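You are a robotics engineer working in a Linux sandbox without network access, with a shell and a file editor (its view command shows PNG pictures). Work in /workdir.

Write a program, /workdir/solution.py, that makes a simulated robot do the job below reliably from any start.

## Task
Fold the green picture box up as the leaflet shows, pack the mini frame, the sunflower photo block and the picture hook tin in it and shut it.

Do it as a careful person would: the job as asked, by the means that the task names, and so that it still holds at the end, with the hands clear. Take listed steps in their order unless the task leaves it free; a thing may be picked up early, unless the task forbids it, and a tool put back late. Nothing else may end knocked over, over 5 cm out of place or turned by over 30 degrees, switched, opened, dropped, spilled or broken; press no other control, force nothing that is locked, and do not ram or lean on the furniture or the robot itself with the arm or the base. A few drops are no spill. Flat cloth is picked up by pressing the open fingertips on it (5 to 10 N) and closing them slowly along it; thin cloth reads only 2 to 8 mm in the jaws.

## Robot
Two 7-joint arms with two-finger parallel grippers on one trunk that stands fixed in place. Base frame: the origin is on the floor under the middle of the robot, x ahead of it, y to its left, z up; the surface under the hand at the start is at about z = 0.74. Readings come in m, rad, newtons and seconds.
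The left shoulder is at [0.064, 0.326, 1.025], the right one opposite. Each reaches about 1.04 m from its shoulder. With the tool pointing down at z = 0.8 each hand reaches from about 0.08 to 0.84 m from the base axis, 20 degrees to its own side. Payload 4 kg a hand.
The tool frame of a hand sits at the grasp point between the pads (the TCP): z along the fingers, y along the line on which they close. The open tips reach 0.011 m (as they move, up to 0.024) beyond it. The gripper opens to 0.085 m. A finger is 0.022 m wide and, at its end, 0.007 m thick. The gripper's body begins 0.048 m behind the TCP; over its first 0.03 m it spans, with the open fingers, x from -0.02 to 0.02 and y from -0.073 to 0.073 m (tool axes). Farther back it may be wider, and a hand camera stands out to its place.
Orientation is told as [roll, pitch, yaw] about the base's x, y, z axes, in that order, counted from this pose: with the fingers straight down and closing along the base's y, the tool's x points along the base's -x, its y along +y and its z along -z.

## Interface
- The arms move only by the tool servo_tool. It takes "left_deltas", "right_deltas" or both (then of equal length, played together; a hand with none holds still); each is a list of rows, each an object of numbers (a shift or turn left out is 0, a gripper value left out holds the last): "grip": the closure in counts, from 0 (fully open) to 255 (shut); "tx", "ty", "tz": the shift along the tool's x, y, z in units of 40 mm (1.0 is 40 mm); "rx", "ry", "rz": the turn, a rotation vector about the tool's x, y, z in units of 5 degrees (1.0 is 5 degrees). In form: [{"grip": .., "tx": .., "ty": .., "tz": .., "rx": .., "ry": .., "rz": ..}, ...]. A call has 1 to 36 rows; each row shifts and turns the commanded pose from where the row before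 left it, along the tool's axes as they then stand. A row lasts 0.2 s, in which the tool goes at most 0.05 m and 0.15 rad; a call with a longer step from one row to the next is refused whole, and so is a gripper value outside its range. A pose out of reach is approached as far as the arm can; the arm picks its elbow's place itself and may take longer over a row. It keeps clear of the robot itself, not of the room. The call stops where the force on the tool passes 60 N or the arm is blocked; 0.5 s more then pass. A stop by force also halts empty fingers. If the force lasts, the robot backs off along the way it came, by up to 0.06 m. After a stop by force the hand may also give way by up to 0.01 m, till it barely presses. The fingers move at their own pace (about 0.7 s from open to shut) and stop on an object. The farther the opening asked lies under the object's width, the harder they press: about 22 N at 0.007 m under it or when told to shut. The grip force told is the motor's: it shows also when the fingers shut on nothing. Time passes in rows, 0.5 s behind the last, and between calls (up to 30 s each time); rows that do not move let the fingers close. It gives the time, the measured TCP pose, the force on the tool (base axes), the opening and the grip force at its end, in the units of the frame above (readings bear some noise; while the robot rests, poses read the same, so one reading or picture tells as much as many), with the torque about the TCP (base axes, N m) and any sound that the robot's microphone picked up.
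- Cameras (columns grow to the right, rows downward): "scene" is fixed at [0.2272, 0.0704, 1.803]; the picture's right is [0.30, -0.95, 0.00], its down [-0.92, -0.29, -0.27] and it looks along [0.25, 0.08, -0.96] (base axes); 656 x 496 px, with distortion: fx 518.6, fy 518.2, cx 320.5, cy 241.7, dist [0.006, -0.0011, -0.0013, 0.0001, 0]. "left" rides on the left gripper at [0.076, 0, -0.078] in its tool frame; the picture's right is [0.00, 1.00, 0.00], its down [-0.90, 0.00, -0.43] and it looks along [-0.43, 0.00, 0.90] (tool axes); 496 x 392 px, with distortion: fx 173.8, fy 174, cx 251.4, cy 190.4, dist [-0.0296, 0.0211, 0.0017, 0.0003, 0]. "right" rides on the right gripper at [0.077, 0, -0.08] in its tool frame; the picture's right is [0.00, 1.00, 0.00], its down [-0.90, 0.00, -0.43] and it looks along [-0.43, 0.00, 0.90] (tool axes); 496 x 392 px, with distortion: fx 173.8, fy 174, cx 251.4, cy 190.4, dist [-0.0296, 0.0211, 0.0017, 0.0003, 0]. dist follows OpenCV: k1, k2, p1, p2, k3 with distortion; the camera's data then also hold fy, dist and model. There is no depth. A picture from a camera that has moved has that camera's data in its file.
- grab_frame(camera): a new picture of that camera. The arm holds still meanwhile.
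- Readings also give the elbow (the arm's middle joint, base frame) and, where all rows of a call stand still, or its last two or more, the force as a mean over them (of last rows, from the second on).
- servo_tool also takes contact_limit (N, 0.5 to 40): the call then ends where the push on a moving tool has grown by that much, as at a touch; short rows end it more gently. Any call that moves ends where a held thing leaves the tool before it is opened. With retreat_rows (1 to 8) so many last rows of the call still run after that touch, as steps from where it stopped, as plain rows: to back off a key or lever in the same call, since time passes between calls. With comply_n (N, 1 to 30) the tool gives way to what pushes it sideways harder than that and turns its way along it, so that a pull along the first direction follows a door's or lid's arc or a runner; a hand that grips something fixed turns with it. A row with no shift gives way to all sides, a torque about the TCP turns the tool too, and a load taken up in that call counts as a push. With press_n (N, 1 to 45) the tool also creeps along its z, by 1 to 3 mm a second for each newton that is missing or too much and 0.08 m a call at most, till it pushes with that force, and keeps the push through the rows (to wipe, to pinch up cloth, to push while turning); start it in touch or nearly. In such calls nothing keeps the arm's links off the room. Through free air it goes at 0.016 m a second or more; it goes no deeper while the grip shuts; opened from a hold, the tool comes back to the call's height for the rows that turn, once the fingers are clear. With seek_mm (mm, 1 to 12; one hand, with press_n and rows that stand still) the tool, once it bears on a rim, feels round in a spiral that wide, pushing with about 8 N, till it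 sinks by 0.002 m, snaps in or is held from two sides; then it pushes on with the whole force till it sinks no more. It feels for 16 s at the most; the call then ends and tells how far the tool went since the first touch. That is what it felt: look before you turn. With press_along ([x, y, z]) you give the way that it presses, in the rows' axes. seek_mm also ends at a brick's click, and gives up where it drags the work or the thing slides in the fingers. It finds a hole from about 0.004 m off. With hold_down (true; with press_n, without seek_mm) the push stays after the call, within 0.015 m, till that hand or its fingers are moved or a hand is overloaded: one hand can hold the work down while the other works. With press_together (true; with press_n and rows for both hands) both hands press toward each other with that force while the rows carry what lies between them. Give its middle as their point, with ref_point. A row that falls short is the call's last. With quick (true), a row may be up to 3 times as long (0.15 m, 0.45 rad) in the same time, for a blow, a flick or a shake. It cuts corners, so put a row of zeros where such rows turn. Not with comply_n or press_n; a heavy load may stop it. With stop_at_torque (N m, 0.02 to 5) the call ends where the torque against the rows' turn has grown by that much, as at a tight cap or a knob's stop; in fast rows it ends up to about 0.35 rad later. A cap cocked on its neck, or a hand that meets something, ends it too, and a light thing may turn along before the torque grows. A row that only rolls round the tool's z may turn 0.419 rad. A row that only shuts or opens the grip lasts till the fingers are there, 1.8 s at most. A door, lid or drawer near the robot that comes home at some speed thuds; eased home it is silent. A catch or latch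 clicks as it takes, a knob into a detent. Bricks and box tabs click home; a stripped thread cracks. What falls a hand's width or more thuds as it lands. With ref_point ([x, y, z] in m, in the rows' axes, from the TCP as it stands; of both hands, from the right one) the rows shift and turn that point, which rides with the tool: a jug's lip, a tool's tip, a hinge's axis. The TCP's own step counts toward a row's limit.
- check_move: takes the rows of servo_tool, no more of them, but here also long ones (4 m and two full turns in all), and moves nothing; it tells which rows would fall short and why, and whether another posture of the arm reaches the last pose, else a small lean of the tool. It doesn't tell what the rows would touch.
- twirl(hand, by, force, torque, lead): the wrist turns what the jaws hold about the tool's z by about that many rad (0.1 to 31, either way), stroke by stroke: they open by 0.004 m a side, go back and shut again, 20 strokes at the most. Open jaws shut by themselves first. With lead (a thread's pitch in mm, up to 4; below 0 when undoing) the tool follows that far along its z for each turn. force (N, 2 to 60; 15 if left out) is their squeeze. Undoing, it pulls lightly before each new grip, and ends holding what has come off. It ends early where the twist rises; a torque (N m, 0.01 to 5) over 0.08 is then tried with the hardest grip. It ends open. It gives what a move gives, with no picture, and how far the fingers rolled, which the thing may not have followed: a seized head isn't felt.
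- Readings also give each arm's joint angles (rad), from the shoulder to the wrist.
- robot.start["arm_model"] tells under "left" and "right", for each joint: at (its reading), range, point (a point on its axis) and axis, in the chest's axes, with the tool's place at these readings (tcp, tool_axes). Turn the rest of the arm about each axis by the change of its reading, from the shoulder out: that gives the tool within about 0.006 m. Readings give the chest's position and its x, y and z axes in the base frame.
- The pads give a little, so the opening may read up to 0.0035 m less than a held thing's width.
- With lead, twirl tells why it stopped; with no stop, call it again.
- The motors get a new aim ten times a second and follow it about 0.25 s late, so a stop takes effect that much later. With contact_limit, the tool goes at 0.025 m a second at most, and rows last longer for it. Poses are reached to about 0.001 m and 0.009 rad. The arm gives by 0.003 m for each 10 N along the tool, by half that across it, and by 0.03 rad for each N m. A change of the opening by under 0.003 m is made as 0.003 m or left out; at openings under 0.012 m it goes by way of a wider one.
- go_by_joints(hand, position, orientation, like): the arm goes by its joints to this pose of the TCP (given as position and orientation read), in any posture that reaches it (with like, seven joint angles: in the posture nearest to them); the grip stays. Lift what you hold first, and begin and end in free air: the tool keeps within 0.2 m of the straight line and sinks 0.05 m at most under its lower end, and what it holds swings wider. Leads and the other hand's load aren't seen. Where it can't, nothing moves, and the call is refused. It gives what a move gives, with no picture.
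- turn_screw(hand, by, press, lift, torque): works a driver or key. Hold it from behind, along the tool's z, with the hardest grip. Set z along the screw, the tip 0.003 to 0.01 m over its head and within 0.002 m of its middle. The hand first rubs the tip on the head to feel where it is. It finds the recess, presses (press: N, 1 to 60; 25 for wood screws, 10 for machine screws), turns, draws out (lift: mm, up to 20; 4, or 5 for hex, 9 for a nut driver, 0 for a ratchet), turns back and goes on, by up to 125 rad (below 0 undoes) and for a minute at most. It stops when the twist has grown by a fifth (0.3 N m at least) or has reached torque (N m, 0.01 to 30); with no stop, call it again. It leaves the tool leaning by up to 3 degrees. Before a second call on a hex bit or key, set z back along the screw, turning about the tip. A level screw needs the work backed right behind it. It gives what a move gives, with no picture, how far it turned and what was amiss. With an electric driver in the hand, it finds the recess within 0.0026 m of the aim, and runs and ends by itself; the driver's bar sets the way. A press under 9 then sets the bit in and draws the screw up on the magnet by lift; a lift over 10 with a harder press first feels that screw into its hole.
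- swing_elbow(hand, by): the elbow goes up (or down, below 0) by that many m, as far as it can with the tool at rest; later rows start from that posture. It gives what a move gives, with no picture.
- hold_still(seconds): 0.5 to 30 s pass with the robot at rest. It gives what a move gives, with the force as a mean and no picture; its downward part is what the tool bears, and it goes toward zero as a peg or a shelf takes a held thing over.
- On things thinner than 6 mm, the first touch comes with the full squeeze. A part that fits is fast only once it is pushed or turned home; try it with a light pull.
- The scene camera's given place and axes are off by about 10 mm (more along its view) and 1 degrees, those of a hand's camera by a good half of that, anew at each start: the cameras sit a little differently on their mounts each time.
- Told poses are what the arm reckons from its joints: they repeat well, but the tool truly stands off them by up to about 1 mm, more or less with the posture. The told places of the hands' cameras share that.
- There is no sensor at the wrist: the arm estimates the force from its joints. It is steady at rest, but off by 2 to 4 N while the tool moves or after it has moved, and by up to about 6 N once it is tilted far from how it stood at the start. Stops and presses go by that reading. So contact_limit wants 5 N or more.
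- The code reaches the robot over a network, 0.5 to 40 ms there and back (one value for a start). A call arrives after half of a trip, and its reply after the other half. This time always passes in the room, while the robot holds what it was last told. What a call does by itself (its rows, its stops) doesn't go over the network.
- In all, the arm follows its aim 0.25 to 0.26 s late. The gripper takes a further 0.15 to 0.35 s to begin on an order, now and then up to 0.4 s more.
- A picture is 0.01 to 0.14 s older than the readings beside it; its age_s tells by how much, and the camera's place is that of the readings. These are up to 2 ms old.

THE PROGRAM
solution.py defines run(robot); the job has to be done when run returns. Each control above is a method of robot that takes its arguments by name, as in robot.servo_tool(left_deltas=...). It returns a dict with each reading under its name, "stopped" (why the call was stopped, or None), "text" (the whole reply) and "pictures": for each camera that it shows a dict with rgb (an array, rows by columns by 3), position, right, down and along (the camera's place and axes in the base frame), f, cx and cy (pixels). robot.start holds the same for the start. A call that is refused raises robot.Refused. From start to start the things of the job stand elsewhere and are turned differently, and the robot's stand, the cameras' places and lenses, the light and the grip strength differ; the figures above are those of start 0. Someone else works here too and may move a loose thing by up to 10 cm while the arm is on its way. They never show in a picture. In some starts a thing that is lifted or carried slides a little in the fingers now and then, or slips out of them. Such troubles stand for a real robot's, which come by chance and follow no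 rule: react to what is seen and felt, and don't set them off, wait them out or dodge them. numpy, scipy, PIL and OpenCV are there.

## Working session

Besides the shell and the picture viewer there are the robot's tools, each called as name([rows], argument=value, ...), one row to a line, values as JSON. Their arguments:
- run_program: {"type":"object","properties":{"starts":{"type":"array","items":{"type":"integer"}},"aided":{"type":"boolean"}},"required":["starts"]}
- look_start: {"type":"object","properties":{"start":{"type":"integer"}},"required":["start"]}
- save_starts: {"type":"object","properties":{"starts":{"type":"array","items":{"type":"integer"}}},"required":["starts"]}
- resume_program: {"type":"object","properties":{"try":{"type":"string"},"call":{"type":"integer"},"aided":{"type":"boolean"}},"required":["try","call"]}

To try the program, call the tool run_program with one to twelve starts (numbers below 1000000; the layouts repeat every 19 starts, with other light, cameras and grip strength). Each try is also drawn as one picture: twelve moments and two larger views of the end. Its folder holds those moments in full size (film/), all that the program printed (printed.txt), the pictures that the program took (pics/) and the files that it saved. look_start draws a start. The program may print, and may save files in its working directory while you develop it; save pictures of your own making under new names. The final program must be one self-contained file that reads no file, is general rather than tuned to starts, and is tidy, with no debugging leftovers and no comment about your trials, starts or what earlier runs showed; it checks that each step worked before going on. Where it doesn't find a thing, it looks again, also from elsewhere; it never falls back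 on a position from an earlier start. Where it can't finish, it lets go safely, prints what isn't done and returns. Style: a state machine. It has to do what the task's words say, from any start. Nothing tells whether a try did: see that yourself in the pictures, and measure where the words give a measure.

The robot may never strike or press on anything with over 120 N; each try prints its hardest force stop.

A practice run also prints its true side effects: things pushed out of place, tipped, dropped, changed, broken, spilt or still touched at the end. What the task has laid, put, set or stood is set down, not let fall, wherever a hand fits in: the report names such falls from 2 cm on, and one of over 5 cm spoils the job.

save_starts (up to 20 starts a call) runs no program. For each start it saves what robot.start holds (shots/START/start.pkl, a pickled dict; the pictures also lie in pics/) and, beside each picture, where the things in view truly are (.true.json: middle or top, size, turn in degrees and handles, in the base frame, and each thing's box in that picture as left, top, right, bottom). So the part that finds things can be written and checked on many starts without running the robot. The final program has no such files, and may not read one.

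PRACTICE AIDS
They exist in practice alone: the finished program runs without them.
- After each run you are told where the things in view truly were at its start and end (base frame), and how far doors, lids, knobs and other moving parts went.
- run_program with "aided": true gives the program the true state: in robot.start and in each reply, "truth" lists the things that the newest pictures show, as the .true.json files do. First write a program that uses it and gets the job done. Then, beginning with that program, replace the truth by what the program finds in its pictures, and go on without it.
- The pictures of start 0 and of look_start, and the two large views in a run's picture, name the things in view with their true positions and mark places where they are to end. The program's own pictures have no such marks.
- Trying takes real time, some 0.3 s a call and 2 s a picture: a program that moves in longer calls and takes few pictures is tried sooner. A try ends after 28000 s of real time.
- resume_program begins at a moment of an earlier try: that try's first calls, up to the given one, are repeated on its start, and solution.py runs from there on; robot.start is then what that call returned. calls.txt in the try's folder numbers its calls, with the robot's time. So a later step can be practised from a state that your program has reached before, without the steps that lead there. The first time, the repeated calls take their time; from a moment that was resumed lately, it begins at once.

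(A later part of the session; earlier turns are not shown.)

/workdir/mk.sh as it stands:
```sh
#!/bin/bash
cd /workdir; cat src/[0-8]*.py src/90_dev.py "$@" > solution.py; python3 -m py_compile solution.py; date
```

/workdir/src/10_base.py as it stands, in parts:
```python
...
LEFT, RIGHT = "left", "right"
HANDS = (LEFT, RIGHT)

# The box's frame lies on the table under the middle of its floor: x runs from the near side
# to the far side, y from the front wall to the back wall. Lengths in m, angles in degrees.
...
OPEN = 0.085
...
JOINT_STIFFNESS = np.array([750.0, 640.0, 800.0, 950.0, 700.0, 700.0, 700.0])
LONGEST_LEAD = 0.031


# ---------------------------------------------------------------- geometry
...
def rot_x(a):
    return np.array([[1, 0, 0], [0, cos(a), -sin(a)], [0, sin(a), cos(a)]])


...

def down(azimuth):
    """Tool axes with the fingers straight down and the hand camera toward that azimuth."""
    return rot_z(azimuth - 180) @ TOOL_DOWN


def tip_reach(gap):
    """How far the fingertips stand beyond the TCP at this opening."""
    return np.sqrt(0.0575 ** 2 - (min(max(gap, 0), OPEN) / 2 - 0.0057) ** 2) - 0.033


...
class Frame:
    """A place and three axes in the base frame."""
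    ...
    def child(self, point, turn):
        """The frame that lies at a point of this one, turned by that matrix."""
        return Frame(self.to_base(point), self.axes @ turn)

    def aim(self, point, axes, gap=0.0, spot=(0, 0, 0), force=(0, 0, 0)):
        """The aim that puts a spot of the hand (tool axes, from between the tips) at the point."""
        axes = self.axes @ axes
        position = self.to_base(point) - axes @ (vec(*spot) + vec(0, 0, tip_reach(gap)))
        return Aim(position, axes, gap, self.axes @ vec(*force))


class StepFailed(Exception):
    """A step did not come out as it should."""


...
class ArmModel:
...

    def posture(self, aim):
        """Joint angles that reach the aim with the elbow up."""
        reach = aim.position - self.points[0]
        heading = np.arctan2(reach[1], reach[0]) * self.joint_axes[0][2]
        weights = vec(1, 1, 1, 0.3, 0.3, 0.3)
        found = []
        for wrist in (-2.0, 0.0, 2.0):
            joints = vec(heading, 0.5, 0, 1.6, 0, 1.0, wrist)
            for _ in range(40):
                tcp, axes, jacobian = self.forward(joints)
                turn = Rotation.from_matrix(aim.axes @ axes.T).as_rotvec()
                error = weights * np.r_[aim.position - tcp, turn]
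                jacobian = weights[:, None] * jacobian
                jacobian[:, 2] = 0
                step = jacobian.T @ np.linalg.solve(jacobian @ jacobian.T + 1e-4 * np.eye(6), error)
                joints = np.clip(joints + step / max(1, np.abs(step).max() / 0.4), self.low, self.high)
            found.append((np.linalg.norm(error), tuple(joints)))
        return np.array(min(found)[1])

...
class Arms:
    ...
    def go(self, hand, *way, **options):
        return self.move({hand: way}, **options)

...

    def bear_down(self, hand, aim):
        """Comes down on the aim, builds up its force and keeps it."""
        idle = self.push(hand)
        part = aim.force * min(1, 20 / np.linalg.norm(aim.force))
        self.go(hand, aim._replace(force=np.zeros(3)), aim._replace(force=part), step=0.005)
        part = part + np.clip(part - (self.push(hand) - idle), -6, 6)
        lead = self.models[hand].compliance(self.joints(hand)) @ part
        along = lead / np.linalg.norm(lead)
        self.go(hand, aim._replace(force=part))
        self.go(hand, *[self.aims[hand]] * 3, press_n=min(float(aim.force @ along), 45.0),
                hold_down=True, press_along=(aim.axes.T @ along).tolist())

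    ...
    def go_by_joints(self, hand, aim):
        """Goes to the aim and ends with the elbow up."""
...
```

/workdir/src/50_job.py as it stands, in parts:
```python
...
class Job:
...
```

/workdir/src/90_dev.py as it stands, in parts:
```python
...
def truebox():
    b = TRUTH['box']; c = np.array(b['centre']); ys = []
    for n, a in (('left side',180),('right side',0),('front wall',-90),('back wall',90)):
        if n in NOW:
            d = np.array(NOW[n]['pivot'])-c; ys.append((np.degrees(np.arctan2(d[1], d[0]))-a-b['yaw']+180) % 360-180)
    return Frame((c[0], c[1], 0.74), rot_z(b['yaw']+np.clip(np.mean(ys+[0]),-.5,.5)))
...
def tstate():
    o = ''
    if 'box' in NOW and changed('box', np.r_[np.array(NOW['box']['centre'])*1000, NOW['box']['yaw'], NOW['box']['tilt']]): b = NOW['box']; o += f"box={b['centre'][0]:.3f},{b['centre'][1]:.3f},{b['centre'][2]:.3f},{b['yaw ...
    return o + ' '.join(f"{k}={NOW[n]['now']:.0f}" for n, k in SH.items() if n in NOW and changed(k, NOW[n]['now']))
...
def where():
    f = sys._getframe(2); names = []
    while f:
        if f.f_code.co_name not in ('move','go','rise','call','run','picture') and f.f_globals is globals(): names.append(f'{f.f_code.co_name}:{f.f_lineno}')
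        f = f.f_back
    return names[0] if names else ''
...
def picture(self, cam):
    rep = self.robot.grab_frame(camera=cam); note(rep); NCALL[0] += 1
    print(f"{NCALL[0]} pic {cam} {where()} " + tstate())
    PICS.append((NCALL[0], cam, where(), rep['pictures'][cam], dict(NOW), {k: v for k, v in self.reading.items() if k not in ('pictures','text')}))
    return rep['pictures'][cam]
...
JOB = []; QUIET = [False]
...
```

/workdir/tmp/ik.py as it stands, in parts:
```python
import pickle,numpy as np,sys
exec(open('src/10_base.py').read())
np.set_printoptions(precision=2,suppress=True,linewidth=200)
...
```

resume_program(try="048_start0", call=86, aided=true)

```text
start 0: the program ran to its end; ended at 284 s after 20 calls; force stops 0; side effects: none; picture: runs/052_start0/film.png
truly, at the start (base frame, m): green picture box middle [0.552, 0.218, 0.741], turned -10.0 degrees; mini frame middle [0.479, -0.131, 0.748], turned -62.0 degrees; green picture box inside top [0.553, 0.22, 0.743], turned -10.0 degrees; sunflower photo block middle [0.664, -0.159, 0.748], turned -14.0 degrees; picture hook tin middle [0.409, -0.04, 0.748], turned -66.0 degrees; green picture box left side middle [0.431, 0.24, 0.741], turned to 0.0 degrees (shut 90.0, open 0.0); green picture box left back ear middle [0.454, 0.366, 0.741], turned to 0.0 degrees (shut 90.0, open 0.0); green picture box back wall middle [0.575, 0.344, 0.741], turned to -0.0 degrees (shut 90.0, open 0.0); green picture box left front ear middle [0.408, 0.115, 0.741], turned to -0.0 degrees (shut 90.0, open 0.0); green picture box front wall middle [0.529, 0.092, 0.741], turned to -0.0 degrees (shut 90.0, open 0.0); green picture box wall top middle [0.524, 0.062, 0.741], turned to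 -0.0 degrees (shut 90.0, open 0.0); green picture box right side middle [0.673, 0.196, 0.741], turned to 0.0 degrees (shut 90.0, open 0.0); green picture box left lid wing middle [0.487, 0.489, 0.741], turned to 0.0 degrees (shut 90.0, open 0.0); green picture box inner wall middle [0.518, 0.033, 0.741], turned to 0.0 degrees (shut 90.0, open 0.0); green picture box right back ear middle [0.696, 0.321, 0.741], turned to 0.0 degrees (shut 90.0, open 0.0); green picture box lid middle [0.598, 0.465, 0.741], turned to 0.0 degrees (shut 90.0, open 0.0)
truly, at the end (base frame, m): green picture box middle [0.55, 0.217, 0.742], turned -10.0 degrees; mini frame middle [0.479, -0.131, 0.748], turned -62.0 degrees; green picture box inside top [0.55, 0.219, 0.743], turned -10.0 degrees; sunflower photo block middle [0.664, -0.159, 0.748], turned -14.0 degrees; picture hook tin middle [0.409, -0.04, 0.748], turned -66.0 degrees; green picture box wall top middle [0.532, 0.12, 0.794], turned to 92.9 degrees (shut 90.0, open 0.0); green picture box front wall middle [0.532, 0.117, 0.768], turned to 89.5 degrees (shut 90.0, open 0.0); green picture box inner wall middle [0.533, 0.124, 0.768], turned to 86.3 degrees (shut 90.0, open 0.0); green picture box right front ear middle [0.599, 0.108, 0.768], turned to 89.6 degrees (shut 90.0, open 0.0); green picture box left side middle [0.455, 0.234, 0.768], turned to 89.7 degrees (shut 90.0, open 0.0); green picture box right side middle [0.645, 0.2, 0.768], turned to 89.7 degrees (shut 90.0, open 0.0); green picture box left back ear middle [0.501, 0.329, 0.768], turned to 83.7 degrees (shut 90.0, open 0.0); green picture box right back ear middle [0.634, 0.305, 0.768], turned to 84.6 degrees (shut 90.0, open 0.0); green picture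 box back wall middle [0.572, 0.343, 0.742], turned to -0.0 degrees (shut 90.0, open 0.0); green picture box leaflet middle [0.857, 0.22, 0.873], turned -99.0 degrees; green picture box lid middle [0.594, 0.464, 0.741], turned to 0.0 degrees (shut 90.0, open 0.0)
truly, parts that move: green picture box left side turns from 90 (shut) to 0 (open) degrees: 0 at the start, 0 to 89.8 on the way, 89.7 at the end; green picture box left back ear turns from 90 (shut) to 0 (open) degrees: 0 at the start, 0 to 83.7 on the way, 83.7 at the end; green picture box back wall turns from 90 (shut) to 0 (open) degrees: -0 at the start, -0.2 to 0.2 on the way, -0 at the end; green picture box left front ear turns from 90 (shut) to 0 (open) degrees: -0 at the start, -0 to 90 on the way, 89.6 at the end; green picture box front wall turns from 90 (shut) to 0 (open) degrees: -0 at the start, -0 to 90.5 on the way, 89.5 at the end; green picture box wall top turns from 90 (shut) to 0 (open) degrees: -0 at the start, -0 to 94.4 on the way, 92.9 at the end; green picture box right side turns from 90 (shut) to 0 (open) degrees: 0 at the start, 0 to 89.8 on the way, 89.7 at the end; green picture box left lid wing turns from 90 (shut) to 0 (open) degrees: 0 at the start, 0 to 0 on the way, 0 at the end
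1 247s let_up:292 box=0.550,0.218,0.741,-10,0 Ls=88 Rs=88 LF=90 RF=90 LB=84 RB=85 fw=90 wt=60 iw=120 |l 1.9,39.0,7.4 F3,-5,-8 g86.2
2 248s let_up:294 box=0.551,0.218,0.741,-10,0  |l 0.8,36.4,33.9 F2,-2,-0 g84.6
3 250s experiment:636  |l -69.8,-101.4,62.7 F1,-0,-1 g0.0
4 253s experiment:638 box=0.551,0.218,0.742,-10,0 Ls=89 Rs=89 wt=82 iw=99 |l -70.5,-101.1,58.3 F-6,1,-35 g0.0
   >> heard: click, click  
5 255s wait:297 
6 257s experiment:640 wt=90 iw=90 |r -0.1,-100.3,20.5 F-0,-0,-0 g14.4
7 260s wait:297 box=0.550,0.218,0.742,-10,0 wt=94 iw=87
8 261s experiment:642 box=0.550,0.218,0.741,-10,0  |l -69.7,-100.7,57.0 F2,-1,-17 g0.0
9 263s experiment:643 box=0.550,0.218,0.742,-10,0  |r 1.7,-99.3,19.4 F-0,-1,0 g9.7
10 264s experiment:638  |l -69.9,-101.1,56.8 F-4,1,-34 g0.0
11 267s wait:297 box=0.550,0.218,0.742,-11,0 
12 269s experiment:640  |r 1.2,-99.9,20.4 F-0,-1,-2 g14.4
13 271s wait:297 
14 273s experiment:642 box=0.550,0.218,0.741,-11,0  |l -69.8,-101.1,57.1 F3,0,-18 g0.0
15 275s experiment:643 box=0.550,0.217,0.742,-11,0  |r 0.8,-98.7,20.2 F-1,-3,-1 g9.7
16 pic left experiment:644 
17 276s experiment:645 box=0.550,0.217,0.742,-10,0 fw=90 |l -68.9,-100.1,76.6 F2,1,0 g0.0
18 278s experiment:646  |r 0.5,-98.9,21.2 F-1,-1,-0 g30.4
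19 284s wait:297 
20 pic left experiment:647
```

```bash
cd /workdir && cat tmp/top2.py tmp/rect.py; ls tmp | head -80; python3 - <<'E'
import json,glob
for f in sorted(glob.glob('shots/9/pics/*.true.json')):
    print(f,[t['name'].replace('green picture box','B') for t in json.load(open(f))['things']])
print([t for t in json.load(open('shots/9/pics/000_scene.true.json'))['things'] if 'leaf' in t['name'] or 'tin' in t['name'] or 'left side' in t['name']])
E
```

```text
import numpy as np,cv2,pickle,sys
sys.path.insert(0,'tmp')
from rect import project
poses=pickle.load(open('tmp/poses.pkl','rb'))
rows=[]
res=0.0036
for s in range(19):
    d=pickle.load(open(f'shots/{s}/start.pkl','rb'))
    Y,X=np.meshgrid(np.arange(1.0,-0.44,-res)[:400],np.arange(1.1,0.2,-res)[:250])
    P=np.stack([X,Y,0*X+0.74],-1)
    q=project(d['pictures']['scene'],P).astype(np.float32)
    im=cv2.remap(d['pictures']['scene']['rgb'],q[...,0],q[...,1],cv2.INTER_LINEAR).copy()
    for y in (0,0.7,0.8): c=int((1.0-y)/res); im[::4,c]=(255,0,0)
    for x in (0.5,): c=int((1.1-x)/res); im[c,::4]=(255,0,0)
    cv2.putText(im,str(s),(3,20),0,0.7,(255,255,0),2)
    rows.append(im)
rows.append(0*im)
cv2.imwrite('tmp/a.png',np.vstack([np.hstack(rows[i:i+4]) for i in range(0,20,4)])[...,::-1])
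import numpy as np,cv2,pickle
def project(p,P):
    d=P-p['position']; z=d@p['along']; x=(d@p['right'])/z; y=(d@p['down'])/z
    k1,k2,p1,p2,k3=p['dist']; r2=x*x+y*y; g=1+k1*r2+k2*r2*r2+k3*r2**3
    xd=x*g+2*p1*x*y+p2*(r2+2*x*x); yd=y*g+p1*(r2+2*y*y)+2*p2*x*y
    return np.stack([p['f']*xd+p['cx'],p['fy']*yd+p['cy']],-1)
if __name__=='__main__':
    poses=pickle.load(open('tmp/poses.pkl','rb'))
    rows=[]
    for s,cam in [(3,'scene'),(11,'scene'),(9,'scene'),(7,'left')]:
        d=pickle.load(open(f'shots/{s}/start.pkl','rb')); x,y,yaw=poses[s]
        V,U=np.meshgrid(np.arange(0.43,-0.25,-0.0007),np.arange(0.18,-0.18,-0.0007))
        P=np.stack([x+U*np.cos(yaw)-V*np.sin(yaw),y+U*np.sin(yaw)+V*np.cos(yaw),0*U+0.743],-1)
        q=project(d['pictures'][cam],P).astype(np.float32)
        rows.append(cv2.remap(d['pictures'][cam]['rgb'],q[...,0],q[...,1],cv2.INTER_CUBIC))
    cv2.imwrite('tmp/rect.png',np.vstack([np.hstack(rows[:2]),np.hstack(rows[2:])])[...,::-1])
50_old.py
a.png
fitc.py
fk.py
geo.py
geo2.py
ik.py
k.py
leaf.png
poses.pkl
rect.png
rect.py
sc0.png
sc12.png
sc18.png
sc6.png
top.py
top2.py
z.py
shots/9/pics/000_left.true.json ['B', 'mini frame', 'B inside', 'sunflower photo block', 'picture hook tin', 'minute hand', 'mantel clock', 'B right side', 'B right front ear', 'B front wall', 'B leaflet', 'B right back ear', 'B back wall', 'B wall top', 'B inner wall', 'B left side']
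shots/9/pics/000_right.true.json ['B', 'mini frame', 'B inside', 'sunflower photo block', 'picture hook tin', 'minute hand', 'mantel clock', 'B right side', 'B right front ear', 'B front wall', 'B leaflet', 'B right back ear', 'B back wall', 'B wall top', 'B inner wall', 'B left side']
shots/9/pics/000_scene.true.json ['B', 'mini frame', 'B inside', 'sunflower photo block', 'picture hook tin', 'minute hand', 'mantel clock', 'B right side', 'B right front ear', 'B front wall', 'B leaflet', 'B right back ear', 'B back wall', 'B wall top', 'B inner wall', 'B left side']
[{'name': 'picture hook tin', 'centre': [0.474, -0.119, 0.748], 'size': [0.051, 0.051, 0.016], 'yaw': 168.0, 'tilt': 0, 'foot_top_z': [0.74, 0.756], 'box': [399, 328, 428, 354]}, {'name': 'green picture box leaflet', 'centre': [0.736, 0.175, 0.873], 'size': [0.42, 0.193, 0.265], 'yaw': -86.0, 'tilt': 0, 'foot_top_z': [0.74, 1.005], 'box': [299, 55, 494, 272]}, {'name': 'green picture box left side', 'centre': [0.326, 0.275, 0.741], 'moves': 'turns', 'axis': [0.32, 0.95, 0.0], 'pivot': [0.351, 0.267, 0.741], 'now': 0.0, 'shut_open': [90.0, 0.0], 'box': [194, 233, 248, 305]}]
```

```bash
cd /workdir && python3 tmp/top2.py && python3 - <<'E'
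import json,glob,pickle,numpy as np
poses=pickle.load(open('tmp/poses.pkl','rb'))
for s in range(19):
    T={}
    for f in glob.glob(f'shots/{s}/pics/*.true.json'):
        for t in json.load(open(f))['things']: T[t['name']]=t
    x,y,a=poses[s]
    o=f'{s} {x:.3f},{y:.3f},{np.degrees(a):.0f} |'
    for n in ('mini frame','sunflower photo block','picture hook tin','green picture box leaflet','mantel clock'):
        if n in T: o+=f" {n.split()[-1][:2]} {T[n]['centre'][0]:.2f},{T[n]['centre'][1]:.2f}"+(f",{T[n]['yaw']:.0f}" if 'leaf' in n else '')
    print(o)
E
```

```text
0 0.552,0.218,-10 | fr 0.48,-0.13 bl 0.66,-0.16 ti 0.41,-0.04
1 0.508,0.149,-6 | fr 0.45,-0.23 bl 0.44,-0.12 ti 0.62,-0.16
2 0.461,0.180,14 | fr 0.66,-0.12 bl 0.35,-0.15 ti 0.37,-0.06 cl 0.65,-0.40
3 0.533,0.106,3 | fr 0.49,-0.18 bl 0.77,-0.10 ti 0.79,-0.25
4 0.597,0.294,-8 | fr 0.48,-0.00 bl 0.64,-0.08 ti 0.80,-0.03 cl 0.70,-0.29
5 0.647,0.175,17 | fr 0.54,-0.14 bl 0.65,-0.09 ti 0.75,-0.12
6 0.626,0.141,10 | fr 0.53,-0.21 bl 0.73,-0.23 ti 0.50,-0.11
7 0.503,0.269,13 | fr 0.48,-0.16 bl 0.69,-0.08 ti 0.55,-0.05
8 0.521,0.240,21 | fr 0.44,-0.12 bl 0.41,-0.01 ti 0.68,-0.09 le 0.83,0.24,-88
9 0.442,0.236,-18 | fr 0.64,-0.14 bl 0.39,-0.12 ti 0.47,-0.12 le 0.74,0.17,-86 cl 0.60,-0.34
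10 0.545,0.139,11 | fr 0.38,-0.26 bl 0.52,-0.26 ti 0.62,-0.26 cl 0.65,-0.45
11 0.576,0.144,-1 | fr 0.77,-0.09 bl 0.54,-0.17 ti 0.65,-0.17
12 0.598,0.225,26 | fr 0.65,-0.10 bl 0.49,-0.10 ti 0.46,-0.01 cl 0.75,-0.34
13 0.561,0.140,21 | fr 0.49,-0.17 bl 0.68,-0.12 ti 0.79,-0.14
14 0.455,0.093,-18 | fr 0.44,-0.23 bl 0.56,-0.21 ti 0.63,-0.08 cl 0.60,-0.40
15 0.530,0.164,32 | fr 0.50,-0.10 bl 0.73,-0.14 ti 0.59,-0.15
16 0.564,0.129,14 | fr 0.47,-0.15 bl 0.61,-0.19 ti 0.75,-0.14 cl 0.70,-0.34
17 0.591,0.112,-12 | fr 0.48,-0.18 bl 0.77,-0.07 ti 0.65,-0.19 cl 0.70,-0.40
18 0.528,0.163,6 | fr 0.67,-0.15 bl 0.50,-0.12 ti 0.44,-0.23 cl 0.70,-0.40
```

View /workdir/tmp/a.png

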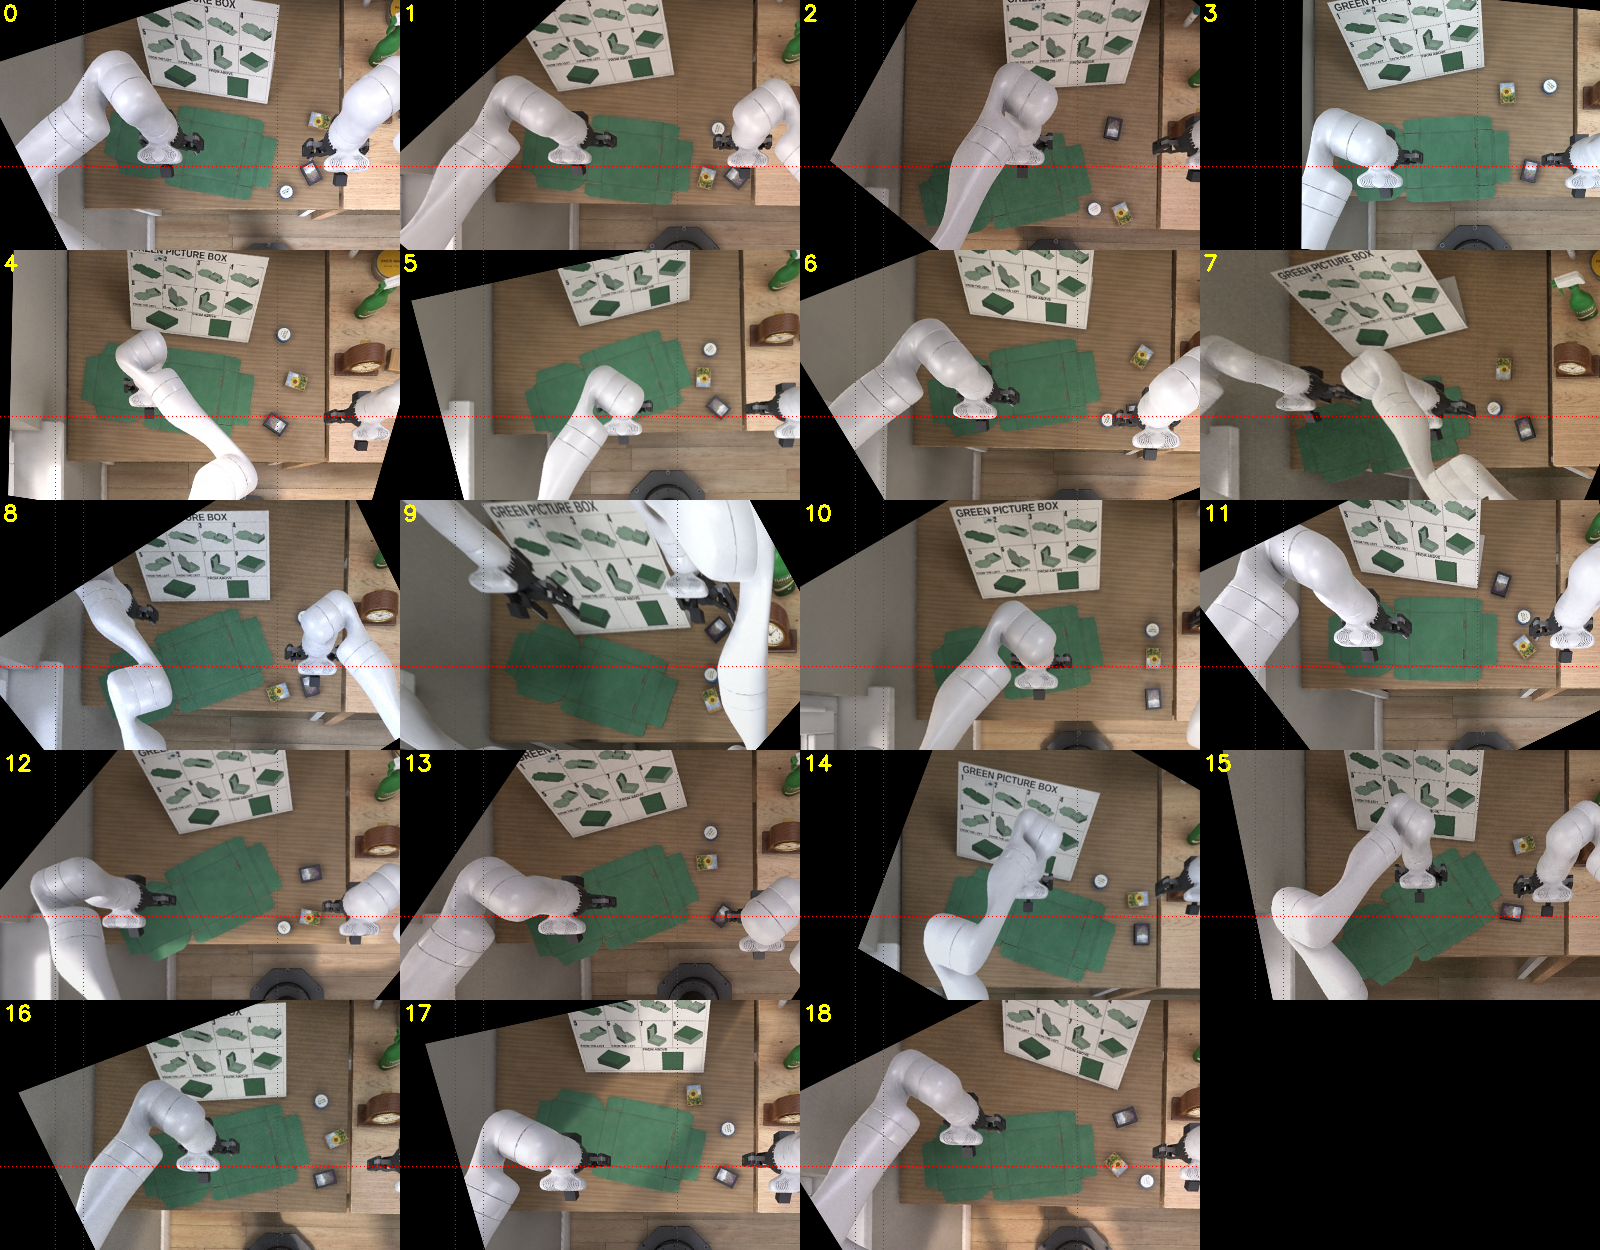

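```bash
cd /workdir && ls runs/043_start0; head -20 runs/027_start0/printed.txt | cut -c1-170; echo; cat runs/041_start0/printed.txt | cut -c1-150; echo; cat runs/043_start0/printed.txt| cut -c1-150; echo; cat runs/045_start0/printed.txt| cut -c1-150
```

```text
calls.txt
film
film.png
log.pkl
pics
pics.pkl
printed.txt
solution.py
1 250s experiment:537 box=0.540,0.134,0.743,-5,0 Ls=89 Rs=89 LF=90 RF=90 LB=73 fw=90 wt=80 iw=101 |l 47.6,-98.5,7.3 F-1,-1,0 g9.4
2 252s experiment:538 box=0.540,0.133,0.741,-5,0 iw=100 |l 47.6,-97.6,7.8 F-1,-1,-1 g25.7
3 253s experiment:539  |l 47.7,-98.4,78.4 F-0,-1,0 g25.7
4 256s experiment:541  |l 51.5,300.3,101.6 F1,0,-2 g84.6
5 259s experiment:542  |r -1.3,-10.9,86.0 F-3,-0,1 g85.0
6 260s hold:344  |r -0.3,-10.9,18.5 F-1,-0,0 g85.0
7 262s bear_down:280  |r -2.5,-11.0,7.4 F-3,-3,-15 g86.2
8 263s bear_down:284  |r -2.7,-10.9,7.3 F-3,-2,-17 g86.2
9 264s bear_down:285  |r -5.1,-10.6,6.6 F-5,-6,-31 g87.0
10 265s raise_lid:439  |l 1.8,355.6,16.2 F2,1,-1 g85.0
11 267s catch_edge:350  |l 0.3,349.3,1.1 F-0,-10,-2 g85.4
12 271s raise_lid:441 box=0.540,0.132,0.741,-5,0  |l 0.5,357.0,13.8 F1,-0,-1 g84.6
13 273s catch_edge:350  |l -0.6,349.8,1.2 F2,-8,-3 g85.4
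14 274s raise_lid:444 bw=2 lid=3 |l 0.8,348.5,23.4 F3,-8,-2 g85.4
15 276s raise_lid:444 bw=6 lid=10 fl=2 |l 1.0,339.4,74.9 F3,-7,-1 g85.4
16 277s raise_lid:444 bw=10 lid=22 fl=4 |l 0.8,311.8,143.0 F2,-3,-3 g85.0
17 278s raise_lid:444 bw=0 lid=3 fl=1 |l 1.9,254.6,211.2 F2,-2,-2 g84.6
18 281s raise_lid:444  |l 0.7,68.6,271.3 F1,-0,0 g84.6
19 282s raise_lid:447  |l 1.0,33.1,270.0 F1,-1,-2 g84.6
20 285s wait:297 

9 323s bend_wing:469 box=0.540,0.131,0.741,-5,0 bw=72 lid=24 Lw=130 |l -74.2,78.6,203.2 F11,-1,2 g4.3
10 326s wait:297 
11 330s bend_wing:471 bw=43 lid=49 Lw=75 |l -99.5,105.6,190.9 F-2,4,0 g3.1
12 333s bend_wing:472 RB=87 bw=31 lid=34 Lw=74 |l -107.8,77.1,311.1 F-0,-1,-0 g19.9
13 339s squeeze_wing:484  |l -109.1,219.4,149.3 F2,-0,-0 g70.6
14 340s squeeze_wing:485 bw=44 lid=46 |l -109.2,126.4,181.7 F1,0,-0 g70.6
15 pic right squeeze_wing:486 
16 342s squeeze_wing:487 bw=47 lid=44 Lw=83 |l -96.3,129.0,188.8 F3,0,-1 g37.4
17 344s squeeze_wing:488 bw=52 lid=37 Lw=112 |l -90.0,124.2,192.1 F6,1,-1 g31.6
18 345s squeeze_wing:489 bw=49 lid=40 Lw=133 |l -79.5,127.3,191.3 F7,1,-1 g26.5
19 346s squeeze_wing:490 bw=48 lid=41 Lw=153 |l -70.5,131.5,191.3 F3,0,-2 g18.3
20 pic right squeeze_wing:491 
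21 355s wait:297 
22 360s squeeze_wing:493 bw=32 Lw=91 |l -141.5,188.7,310.4 F2,0,-2 g69.8
23 364s catch_wing:498 box=0.540,0.130,0.741,-5,0 bw=44 |l 120.6,100.3,198.7 F1,-1,-1 g85.0
24 367s pinch_wing:465  |l 123.1,141.1,185.2 F2,0,-1 g2.7
25 368s catch_wing:502 RB=89 bw=78 |l 122.9,105.7,200.1 F3,-2,3 g3.5
26 371s bend_wing:469 bw=79 Rw=43 |l 114.2,82.9,200.3 F5,-2,6 g3.9
   >> left hand out of reach, approached as far as the arm can: row 10 (row 10: joint 1 at its end (1 is at the shoulder); short by 0.003 m and 0.087 
FAILED the left hand does not reach

1 362s experiment:631 box=0.540,0.130,0.741,-5,0 Ls=89 Rs=89 LF=90 LB=101 RB=87 fw=90 wt=80 iw=99 bw=32 lid=35 |l -49.4,251.3,400.4 F2,-2,0 g85.0
2 369s go_by_joints:302  |l -49.0,250.9,400.2 F2,2,-2 g85.0
3 373s catch_wing:501 bw=44 |l 120.8,98.4,199.3 F1,0,-1 g85.0
4 376s pinch_wing:465  |l 122.8,139.6,185.8 F2,-1,-0 g2.7
5 377s catch_wing:505 RB=89 bw=78 |l 122.7,104.3,200.5 F0,-4,4 g3.5
6 383s bend_wing:469 box=0.539,0.130,0.741,-5,0 bw=71 lid=25 Rw=129 |l 75.3,79.8,203.3 F-6,-1,1 g4.3
7 386s wait:297 
8 390s bend_wing:471 bw=44 lid=49 Rw=75 |l 100.2,103.1,190.8 F3,-1,1 g3.1
9 392s bend_wing:472 RB=87 bw=35 Rw=73 |l 105.6,91.2,225.6 F1,-2,-2 g19.9
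10 398s squeeze_wing:487 lid=34 |l 112.1,229.8,156.1 F0,-2,0 g60.1
11 399s squeeze_wing:488 bw=46 lid=44 |l 111.2,129.0,193.3 F-0,-2,0 g60.1
12 pic right squeeze_wing:489 
13 401s squeeze_wing:490 bw=48 lid=42 Rw=78 |l 100.1,129.0,192.7 F0,-1,-1 g36.7
14 403s squeeze_wing:491 bw=52 lid=38 Rw=110 |l 93.4,124.5,193.5 F-4,-0,-0 g31.6
15 404s squeeze_wing:492 bw=50 Rw=130 |l 82.7,126.9,193.8 F-6,-0,2 g26.9
16 405s squeeze_wing:493 bw=49 lid=41 Rw=151 fl=2 |l 73.2,130.7,193.2 F-4,0,0 g18.7
17 pic right squeeze_wing:494 
18 414s wait:297 box=0.538,0.130,0.741,-5,0 
19 418s squeeze_wing:496 bw=35 lid=34 |l 4.1,231.6,288.4 F3,-0,-3 g60.8
20 421s bend_flap:514 fl=20 |l 4.1,218.5,227.9 F-0,1,-2 g3.1
21 424s bend_flap:515 lid=33 Lw=91 Rw=90 fl=98 |l 4.6,238.4,193.4 F1,2,-2 g3.1
22 429s wait:297 
23 432s bend_flap:517 bw=34 lid=34 fl=55 |l 2.9,180.6,261.2 F0,1,1 g19.9
24 433s bend_flap:518  |l 3.4,181.2,301.4 F2,-1,0 g19.9
25 pic right experiment:634 
26 435s let_up:292 box=0.540,0.133,0.741,-5,0  |r 3.2,-5.3,11.5 F-1,-0,-0 g85.0
27 436s let_up:294  |r 3.3,-5.6,112.0 F-2,1,1 g85.0
28 438s experiment:637  |l -96.0,350.2,327.2 F0,0,0 g19.9
30 pic right pack_aided:614 
37 pic right pack_aided:614 
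44 pic right pack_aided:614 
50 pic right pack_aided:627 
51 488s shut_lid:529  |r 0.0,-114.2,27.0 F-1,0,0 g85.0
52 490s shut_lid:530  |l 8.9,321.5,227.2 F2,1,-0 g85.0
   >> the left forearm leant on something, up to 47 N  
   >> hardest press of base, trunk or arm so far: 37 N  
   >> stops so far: 1  
   >> stopped in row 8 (left hand): the arm was blocked; the commanded pose is now the measured one [-0.511, 0.853, 0.082, 0.986, -0.579, 1.738, 0.742
FAILED stopped in row 8 (left hand): the arm was blocked; the commanded pose is now the measured one

1 486s shut_lid:529 box=0.538,0.135,0.741,-5,0 Ls=89 Rs=89 LF=90 RF=90 LB=101 RB=87 fw=90 wt=80 iw=99 bw=34 fl=55 |r -0.2,-116.2,27.1 F-2,0,-0 g84.6
2 490s shut_lid:530 box=0.537,0.133,0.741,-5,0 bw=37 lid=36 Lw=91 Rw=90 |l -1.0,159.9,28.1 F1,1,-2 g19.9
3 492s shut_lid:531 RB=88 bw=70 lid=47 |l -0.9,137.3,47.9 F3,-2,-2 g85.0
4 494s shut_lid:533 bw=70 lid=56 |l -0.5,110.1,57.9 F1,-1,-1 g85.0
5 495s shut_lid:533 bw=68 |l -0.6,100.6,70.0 F3,0,-2 g85.0
6 496s shut_lid:533 box=0.537,0.132,0.743,-5,1 bw=76 lid=47 |l -0.9,93.3,75.8 F3,-4,0 g85.0
7 496s shut_lid:533 box=0.537,0.132,0.742,-5,0 RB=89 bw=86 lid=46 |l -0.8,86.5,75.0 F3,-3,0 g85.0
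8 498s shut_lid:535 bw=87 |l -0.6,81.9,71.8 F1,-4,-0 g85.0
9 499s shut_lid:535 box=0.537,0.133,0.742,-5,0 bw=90 lid=50 |l -0.8,73.9,67.1 F1,-1,0 g85.0
10 500s shut_lid:535 box=0.537,0.133,0.741,-5,0 lid=56 |l -0.5,70.3,66.1 F2,-5,-7 g86.2
11 501s shut_lid:535 box=0.538,0.133,0.741,-5,0 LB=94 bw=85 lid=66 fl=31 |l -0.9,70.8,65.3 F4,-11,-14 g86.6
12 pic left shut_lid:536 
13 503s shut_lid:537 box=0.537,0.130,0.741,-5,0 bw=88 lid=69 fl=43 |r 0.5,-124.8,60.9 F-1,3,-0 g84.6
14 505s shut_lid:538 box=0.538,0.130,0.741,-5,0 LB=89 bw=85 fl=89 |r -0.5,-95.0,60.2 F-1,3,3 g84.2
15 506s shut_lid:540 bw=87 lid=71 fl=97 |l -0.0,69.0,60.1 F1,-4,-12 g86.6
16 507s shut_lid:540 bw=88 lid=77 fl=108 |l -0.5,66.9,54.4 F2,-4,-9 g87.0
17 508s shut_lid:540 bw=87 lid=82 |l -0.1,66.2,52.3 F2,-4,-7 g86.2
18 509s shut_lid:541 box=0.536,0.131,0.741,-4,0 lid=85 fl=92 |r 1.2,-114.2,27.9 F-2,4,-1 g85.0
19 510s shut_lid:543 box=0.536,0.132,0.741,-5,0 LB=91 RB=91 bw=89 lid=87 |l 0.6,62.4,46.7 F1,-3,-3 g86.6
20 511s shut_lid:543 box=0.537,0.132,0.741,-5,0 LB=92 RB=92 bw=90 lid=88 |l -0.7,61.7,45.2 F0,-3,-2 g86.6
21 511s shut_lid:543 lid=89 |l -0.0,61.4,43.7 F1,-4,-4 g86.6
22 pic left shut_lid:544 
23 518s wait:297 
24 520s shut_lid:546 box=0.536,0.134,0.741,-4,0 bw=88 lid=92 fl=88 |l 0.2,69.2,161.0 F2,-1,0 g85.0
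25 522s shut_lid:547 LB=90 RB=90 |r 0.7,-162.0,146.0 F-2,0,-0 g84.6
26 532s wait:297 
27 pic scene experiment:630 
28 pic left experiment:630 
```

```bash
cd /workdir && sed -n '/def squeeze_wing/,/def catch_wing/p' runs/041_start0/solution.py; sed -n '/^def experiment/,$p' runs/043_start0/solution.py; python3 - <<'E'
import pickle,numpy as np
np.set_printoptions(precision=2,suppress=True,linewidth=200)
for s in range(19):
    d=pickle.load(open(f'shots/{s}/start.pkl','rb'))
    print(s,d['chest position'][2],*[np.array(d[k]) for k in ('left_position','left_joint angles','right_position','right_joint angles')],np.array(d['pictures']['scene']['position']))
print(d['pictures']['left'].keys())
E
```

```text
    def squeeze_wing(self, side):
        arms = self.arms

        def at(inset, swing, gap, slope=90, lift=0):
            hinge = self.lid_frame(0.53 * slope, slope).child((side * WING_X, 0.158, -CARD / 2), rot_x(-90))
            aim = hinge.aim((-side * inset, 0, 0), rot_y(side * 30) @ down(side * swing), gap,
                            (-side * HALF_FINGER_WIDTH, -gap / 2, 0))
            return aim._replace(position=aim.position + vec(0, 0, lift))

        arms.go(LEFT, at(-0.04, 50, 0.07, 90, 0.08), at(-0.04, 50, 0.07, 55, 0.1), at(-0.04, 50, 0.07, 55), at(0.012, 50, 0.07, 55))
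        arms.go(LEFT, *(at(0.012, 50, 0.07, slope) for slope in range(62, 91, 7)))
        arms.picture(RIGHT)
        arms.go(LEFT, *[at(0.012, 50, 0.05)] * 3, at(0.012, 40, 0.042), at(0.012, 30, 0.037))
        arms.go(LEFT, at(0.012, 0, 0.032))
        arms.go(LEFT, *[at(0.024, 0, 0.025)] * 3)
        arms.go(LEFT, *[at(0.032, 0, 0.017)] * 3)
        arms.picture(RIGHT)
        arms.wait(8)
        arms.go(LEFT, *[at(0.024, 0, 0.035)] * 3, *[at(0.012, 0, 0.07)] * 3, at(0.012, 0, 0.07, 75), at(0.012, 0, 0.07, 62),
                at(-0.04, 0, 0.07, 62), at(-0.04, 0, 0.07, 62, 0.13))

    def catch_wing(self, side):
def experiment(robot):
    j = Job(robot); JOB.append(j); a = j.arms; j.box = box = truebox()
    up = box.aim((-0.05, 0.25, 0.4), down(0), OPEN)
    a.go(LEFT, up); a.go_by_joints(LEFT, up)
    j.catch_wing(1); j.bend_wing(1); j.squeeze_wing(1)
    j.bend_flap()
    a.picture('right')
    if type(robot).__name__ != "Fake" and TRUTH["right lid wing"]["now"] < 87: return
    reload_hold(a, RIGHT); a.let_up(RIGHT, 0.1)
    a.go(LEFT, box.aim((-0.1, 0.35, 0.33), down(0), 0.02))
    pack_aided(j)
    j.shut_lid(); a.picture('scene')
0 1.0248 [0.47 0.27 1.03] [ 2.4  -0.82  1.44  1.61  0.82  1.64  2.2 ] [ 0.45 -0.12  1.07] [ 0.14  0.36 -0.54  1.39  0.18  1.44  2.47] [0.23 0.07 1.8 ]
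1 1.0247 [0.51 0.19 1.  ] [-0.13  0.5  -0.67  1.46  0.31  1.29  2.57] [ 0.5  -0.2   1.01] [-0.3   0.56 -0.96  1.45  0.46  1.37  2.47] [ 0.34 -0.1   1.82]
2 1.0247 [0.5  0.21 1.04] [-0.17  0.46 -0.71  1.4   0.3   1.39  2.61] [ 0.51 -0.2   1.02] [-0.26  0.55 -0.91  1.42  0.43  1.39  2.48] [0.3  0.21 1.81]
3 1.0248 [0.5  0.22 1.05] [-0.06  0.37 -0.43  1.43  0.15  1.38  2.76] [ 0.49 -0.22  1.  ] [-0.39  0.57 -1.03  1.53  0.5   1.33  2.45] [0.4  0.05 1.84]
4 1.0247 [0.52 0.42 1.03] [ 0.42  0.53  1.02  1.41 -0.45  1.45 -2.56] [ 0.44 -0.13  1.05] [ 0.02  0.39 -0.69  1.47  0.25  1.37  2.42] [0.23 0.34 2.15]
5 1.025 [0.51 0.18 1.02] [-0.09  0.52 -0.68  1.38  0.33  1.36  2.54] [ 0.5  -0.21  1.04] [-0.28  0.51 -0.91  1.39  0.4   1.43  2.52] [0.46 0.13 1.83]
6 1.0246 [0.5  0.22 1.  ] [-0.45  0.68 -1.25  1.51  0.65  1.42  2.31] [ 0.43 -0.16  1.07] [-0.16  0.34 -0.83  1.48  0.25  1.43  2.46] [0.29 0.   1.79]
7 1.0249 [0.52 0.3  0.98] [-0.5   0.6  -0.95  1.51  0.5   1.29  2.64] [ 0.45 -0.09  1.06] [ 0.28  0.4  -0.42  1.35  0.16  1.44  2.45] [ 0.11 -0.77  2.26]
8 1.0247 [0.57 0.41 0.98] [ 0.27  0.63  0.78  1.34 -0.44  1.35 -2.63] [ 0.45 -0.09  1.06] [ 0.29  0.39 -0.4   1.35  0.15  1.44  2.46] [0.17 0.01 2.12]
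9 1.0249 [0.5  0.2  0.98] [-0.21  0.53 -0.77  1.53  0.38  1.23  2.52] [ 0.49 -0.23  0.98] [-0.4   0.58 -1.01  1.59  0.51  1.26  2.45] [-0.17 -0.57  1.76]
10 1.0248 [0.45 0.1  1.04] [ 0.24  0.39 -0.44  1.42  0.17  1.36  2.45] [ 0.58 -0.36  0.99] [ 0.44  0.65  0.92  1.35 -0.52  1.39 -2.67] [0.32 0.01 1.84]
11 1.0247 [0.5  0.22 1.03] [-0.13  0.41 -0.55  1.46  0.22  1.33  2.7 ] [ 0.5  -0.21  1.  ] [-0.28  0.53 -0.87  1.51  0.41  1.29  2.51] [ 0.27 -0.04  1.7 ]
12 1.0248 [0.53 0.34 0.99] [ 0.51  0.5   0.83  1.53 -0.38  1.28 -2.77] [ 0.51 -0.19  0.99] [-0.24  0.57 -0.87  1.49  0.45  1.29  2.46] [ 0.45 -0.05  1.79]
13 1.0248 [0.52 0.16 1.03] [-0.05  0.54 -0.7   1.32  0.34  1.4   2.51] [ 0.48 -0.25  1.05] [-0.57  0.58 -1.28  1.48  0.56  1.49  2.44] [ 0.46 -0.17  1.79]
14 1.0247 [0.5  0.21 0.99] [-0.17  0.48 -0.66  1.52  0.3   1.24  2.61] [ 0.49 -0.22  0.99] [-0.41  0.59 -1.06  1.54  0.53  1.32  2.43] [0.09 0.3  2.06]
15 1.0248 [0.51 0.2  0.98] [-0.23  0.55 -0.82  1.51  0.42  1.26  2.49] [ 0.44 -0.12  1.05] [ 0.08  0.38 -0.6   1.47  0.21  1.36  2.44] [0.03 0.11 2.08]
16 1.0247 [0.51 0.19 1.01] [-0.08  0.5  -0.61  1.43  0.29  1.31  2.59] [ 0.47 -0.28  1.04] [-0.7   0.64 -1.44  1.55  0.64  1.51  2.39] [0.34 0.01 1.78]
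17 1.0248 [0.49 0.23 1.03] [-0.17  0.41 -0.59  1.49  0.23  1.32  2.71] [ 0.49 -0.23  1.07] [-0.46  0.56 -1.19  1.38  0.52  1.53  2.46] [0.41 0.   1.79]
18 1.0246 [0.56 0.28 0.97] [-0.39  0.68 -0.9   1.38  0.53  1.33  2.62] [ 0.49 -0.24  1.02] [-0.46  0.53 -1.06  1.52  0.47  1.36  2.5 ] [0.36 0.03 1.79]
dict_keys(['position', 'right', 'down', 'along', 'f', 'cx', 'cy', 'fy', 'dist', 'model', 'age_s', 'rgb'])
```

```bash
cd /workdir && cp src/50_job.py tmp/50_v2.py && python3 - <<'E'
s=open('src/10_base.py').read()
s=s.replace('''HANDS = (LEFT, RIGHT)
''','''HANDS = (LEFT, RIGHT)
TABLE_Z = 0.74
''')
s=s.replace('''    def bear_down(self''','''    def travel(self, hand, aim, height):
        """Goes to the aim with the tips at least that high over the table on the way."""
        start = self.aims[hand]._replace(force=np.zeros(3))
        ends = [np.r_[np.maximum(end.position, (-9, -9, TABLE_Z + height + tip_reach(0))),
                      self.models[hand].attitude(end)] for end in (start, aim)]
        legs = 1 + int(abs(ends[1][-1] - ends[0][-1]) / 30)
        across = [aim._replace(position=pose[:3], axes=Rotation.from_rotvec(pose[3:6]).as_matrix() @ down(pose[6]))
                  for pose in np.linspace(*ends, legs + 1)[1:]]
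        self.go(hand, start._replace(position=ends[0][:3]), *across, aim)

    def bear_down(self''')
s=s.replace('''    def posture(self, aim):''','''    def stretch(self, aim):
        """How far the wrist is from the shoulder at this aim."""
        return np.linalg.norm(aim.position - WRIST * aim.axes[:, 2] - self.points[1])

    def heading(self, aim):
        """The azimuth from the shoulder to the wrist."""
        x, y, _ = aim.position - WRIST * aim.axes[:, 2] - self.points[1]
        return np.degrees(np.arctan2(y, x))

    def attitude(self, aim):
        """The aim's lean, as a rotation vector, and its azimuth, within the wrist's range."""
        pivot = np.cross((0, 0, -1), aim.axes[:, 2])
        lean = pivot / max(np.linalg.norm(pivot), 1e-9) * np.arccos(np.clip(-aim.axes[2, 2], -1, 1))
        x, y, _ = Rotation.from_rotvec(-lean).apply(aim.axes[:, 0])
        heading = self.heading(aim)
        return np.r_[lean, heading + wrap(np.degrees(np.arctan2(y, x)) - heading)]

    def posture(self, aim):''')
s=s.replace('''def down(azimuth):''','''def wrap(angle, period=360):
    return (angle + period / 2) % period - period / 2


def down(azimuth):''')
s=s.replace("LONGEST_LEAD = 0.031\n","LONGEST_LEAD = 0.031\nWRIST = 0.3095\n")
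s=s.replace('''class StepFailed''','''TABLE = Frame((0, 0, TABLE_Z), np.eye(3))


class StepFailed''')
open('src/10_base.py','w').write(s)
open('dev/survey.py','w').write('''
def experiment(robot):
    j = Job(robot); JOB.append(j); a = j.arms
    QUIET[0] = True
    READY = {LEFT: TABLE.aim((0.38, 0.38, 0.32), down(-90), OPEN), RIGHT: TABLE.aim((0.42, -0.22, 0.32), down(-90), OPEN)}
    for h in (RIGHT, LEFT): a.go_by_joints(h, READY[h])
    for c in ('scene', LEFT, RIGHT): a.picture(c)
    x, y, _ = truebox().origin
    F = TABLE.child((min(x - 0.03, 0.53), y, 0), np.eye(3))
    for h, poses in ((LEFT, ((0.18, 0.2, 0, -90), (0.08, 0.1, 0, 0), (0.0, 0.18, -15, 90))), (RIGHT, ((-0.14, 0.2, 5, -90), (-0.1, 0.1, 15, 0), (-0.12, 0.18, 15, 90)))):
        for y, z, lean, az in poses:
            a.travel(h, F.aim((0, y, z), rot_x(lean) @ down(az), OPEN), 0.1); a.picture(h)
        if h == LEFT: a.travel(h, READY[h], 0.1)
''')
s=open('src/90_dev.py').read()
s=s.replace('''    print(f"{NCALL[0]} pic {cam} {where()} " + tstate())''','''    if not QUIET[0]: print(f"{NCALL[0]} pic {cam} {where()} " + tstate())''')
open('src/90_dev.py','w').write(s)
E
./mk.sh dev/survey.py
```

```text
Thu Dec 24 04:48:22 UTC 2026
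```

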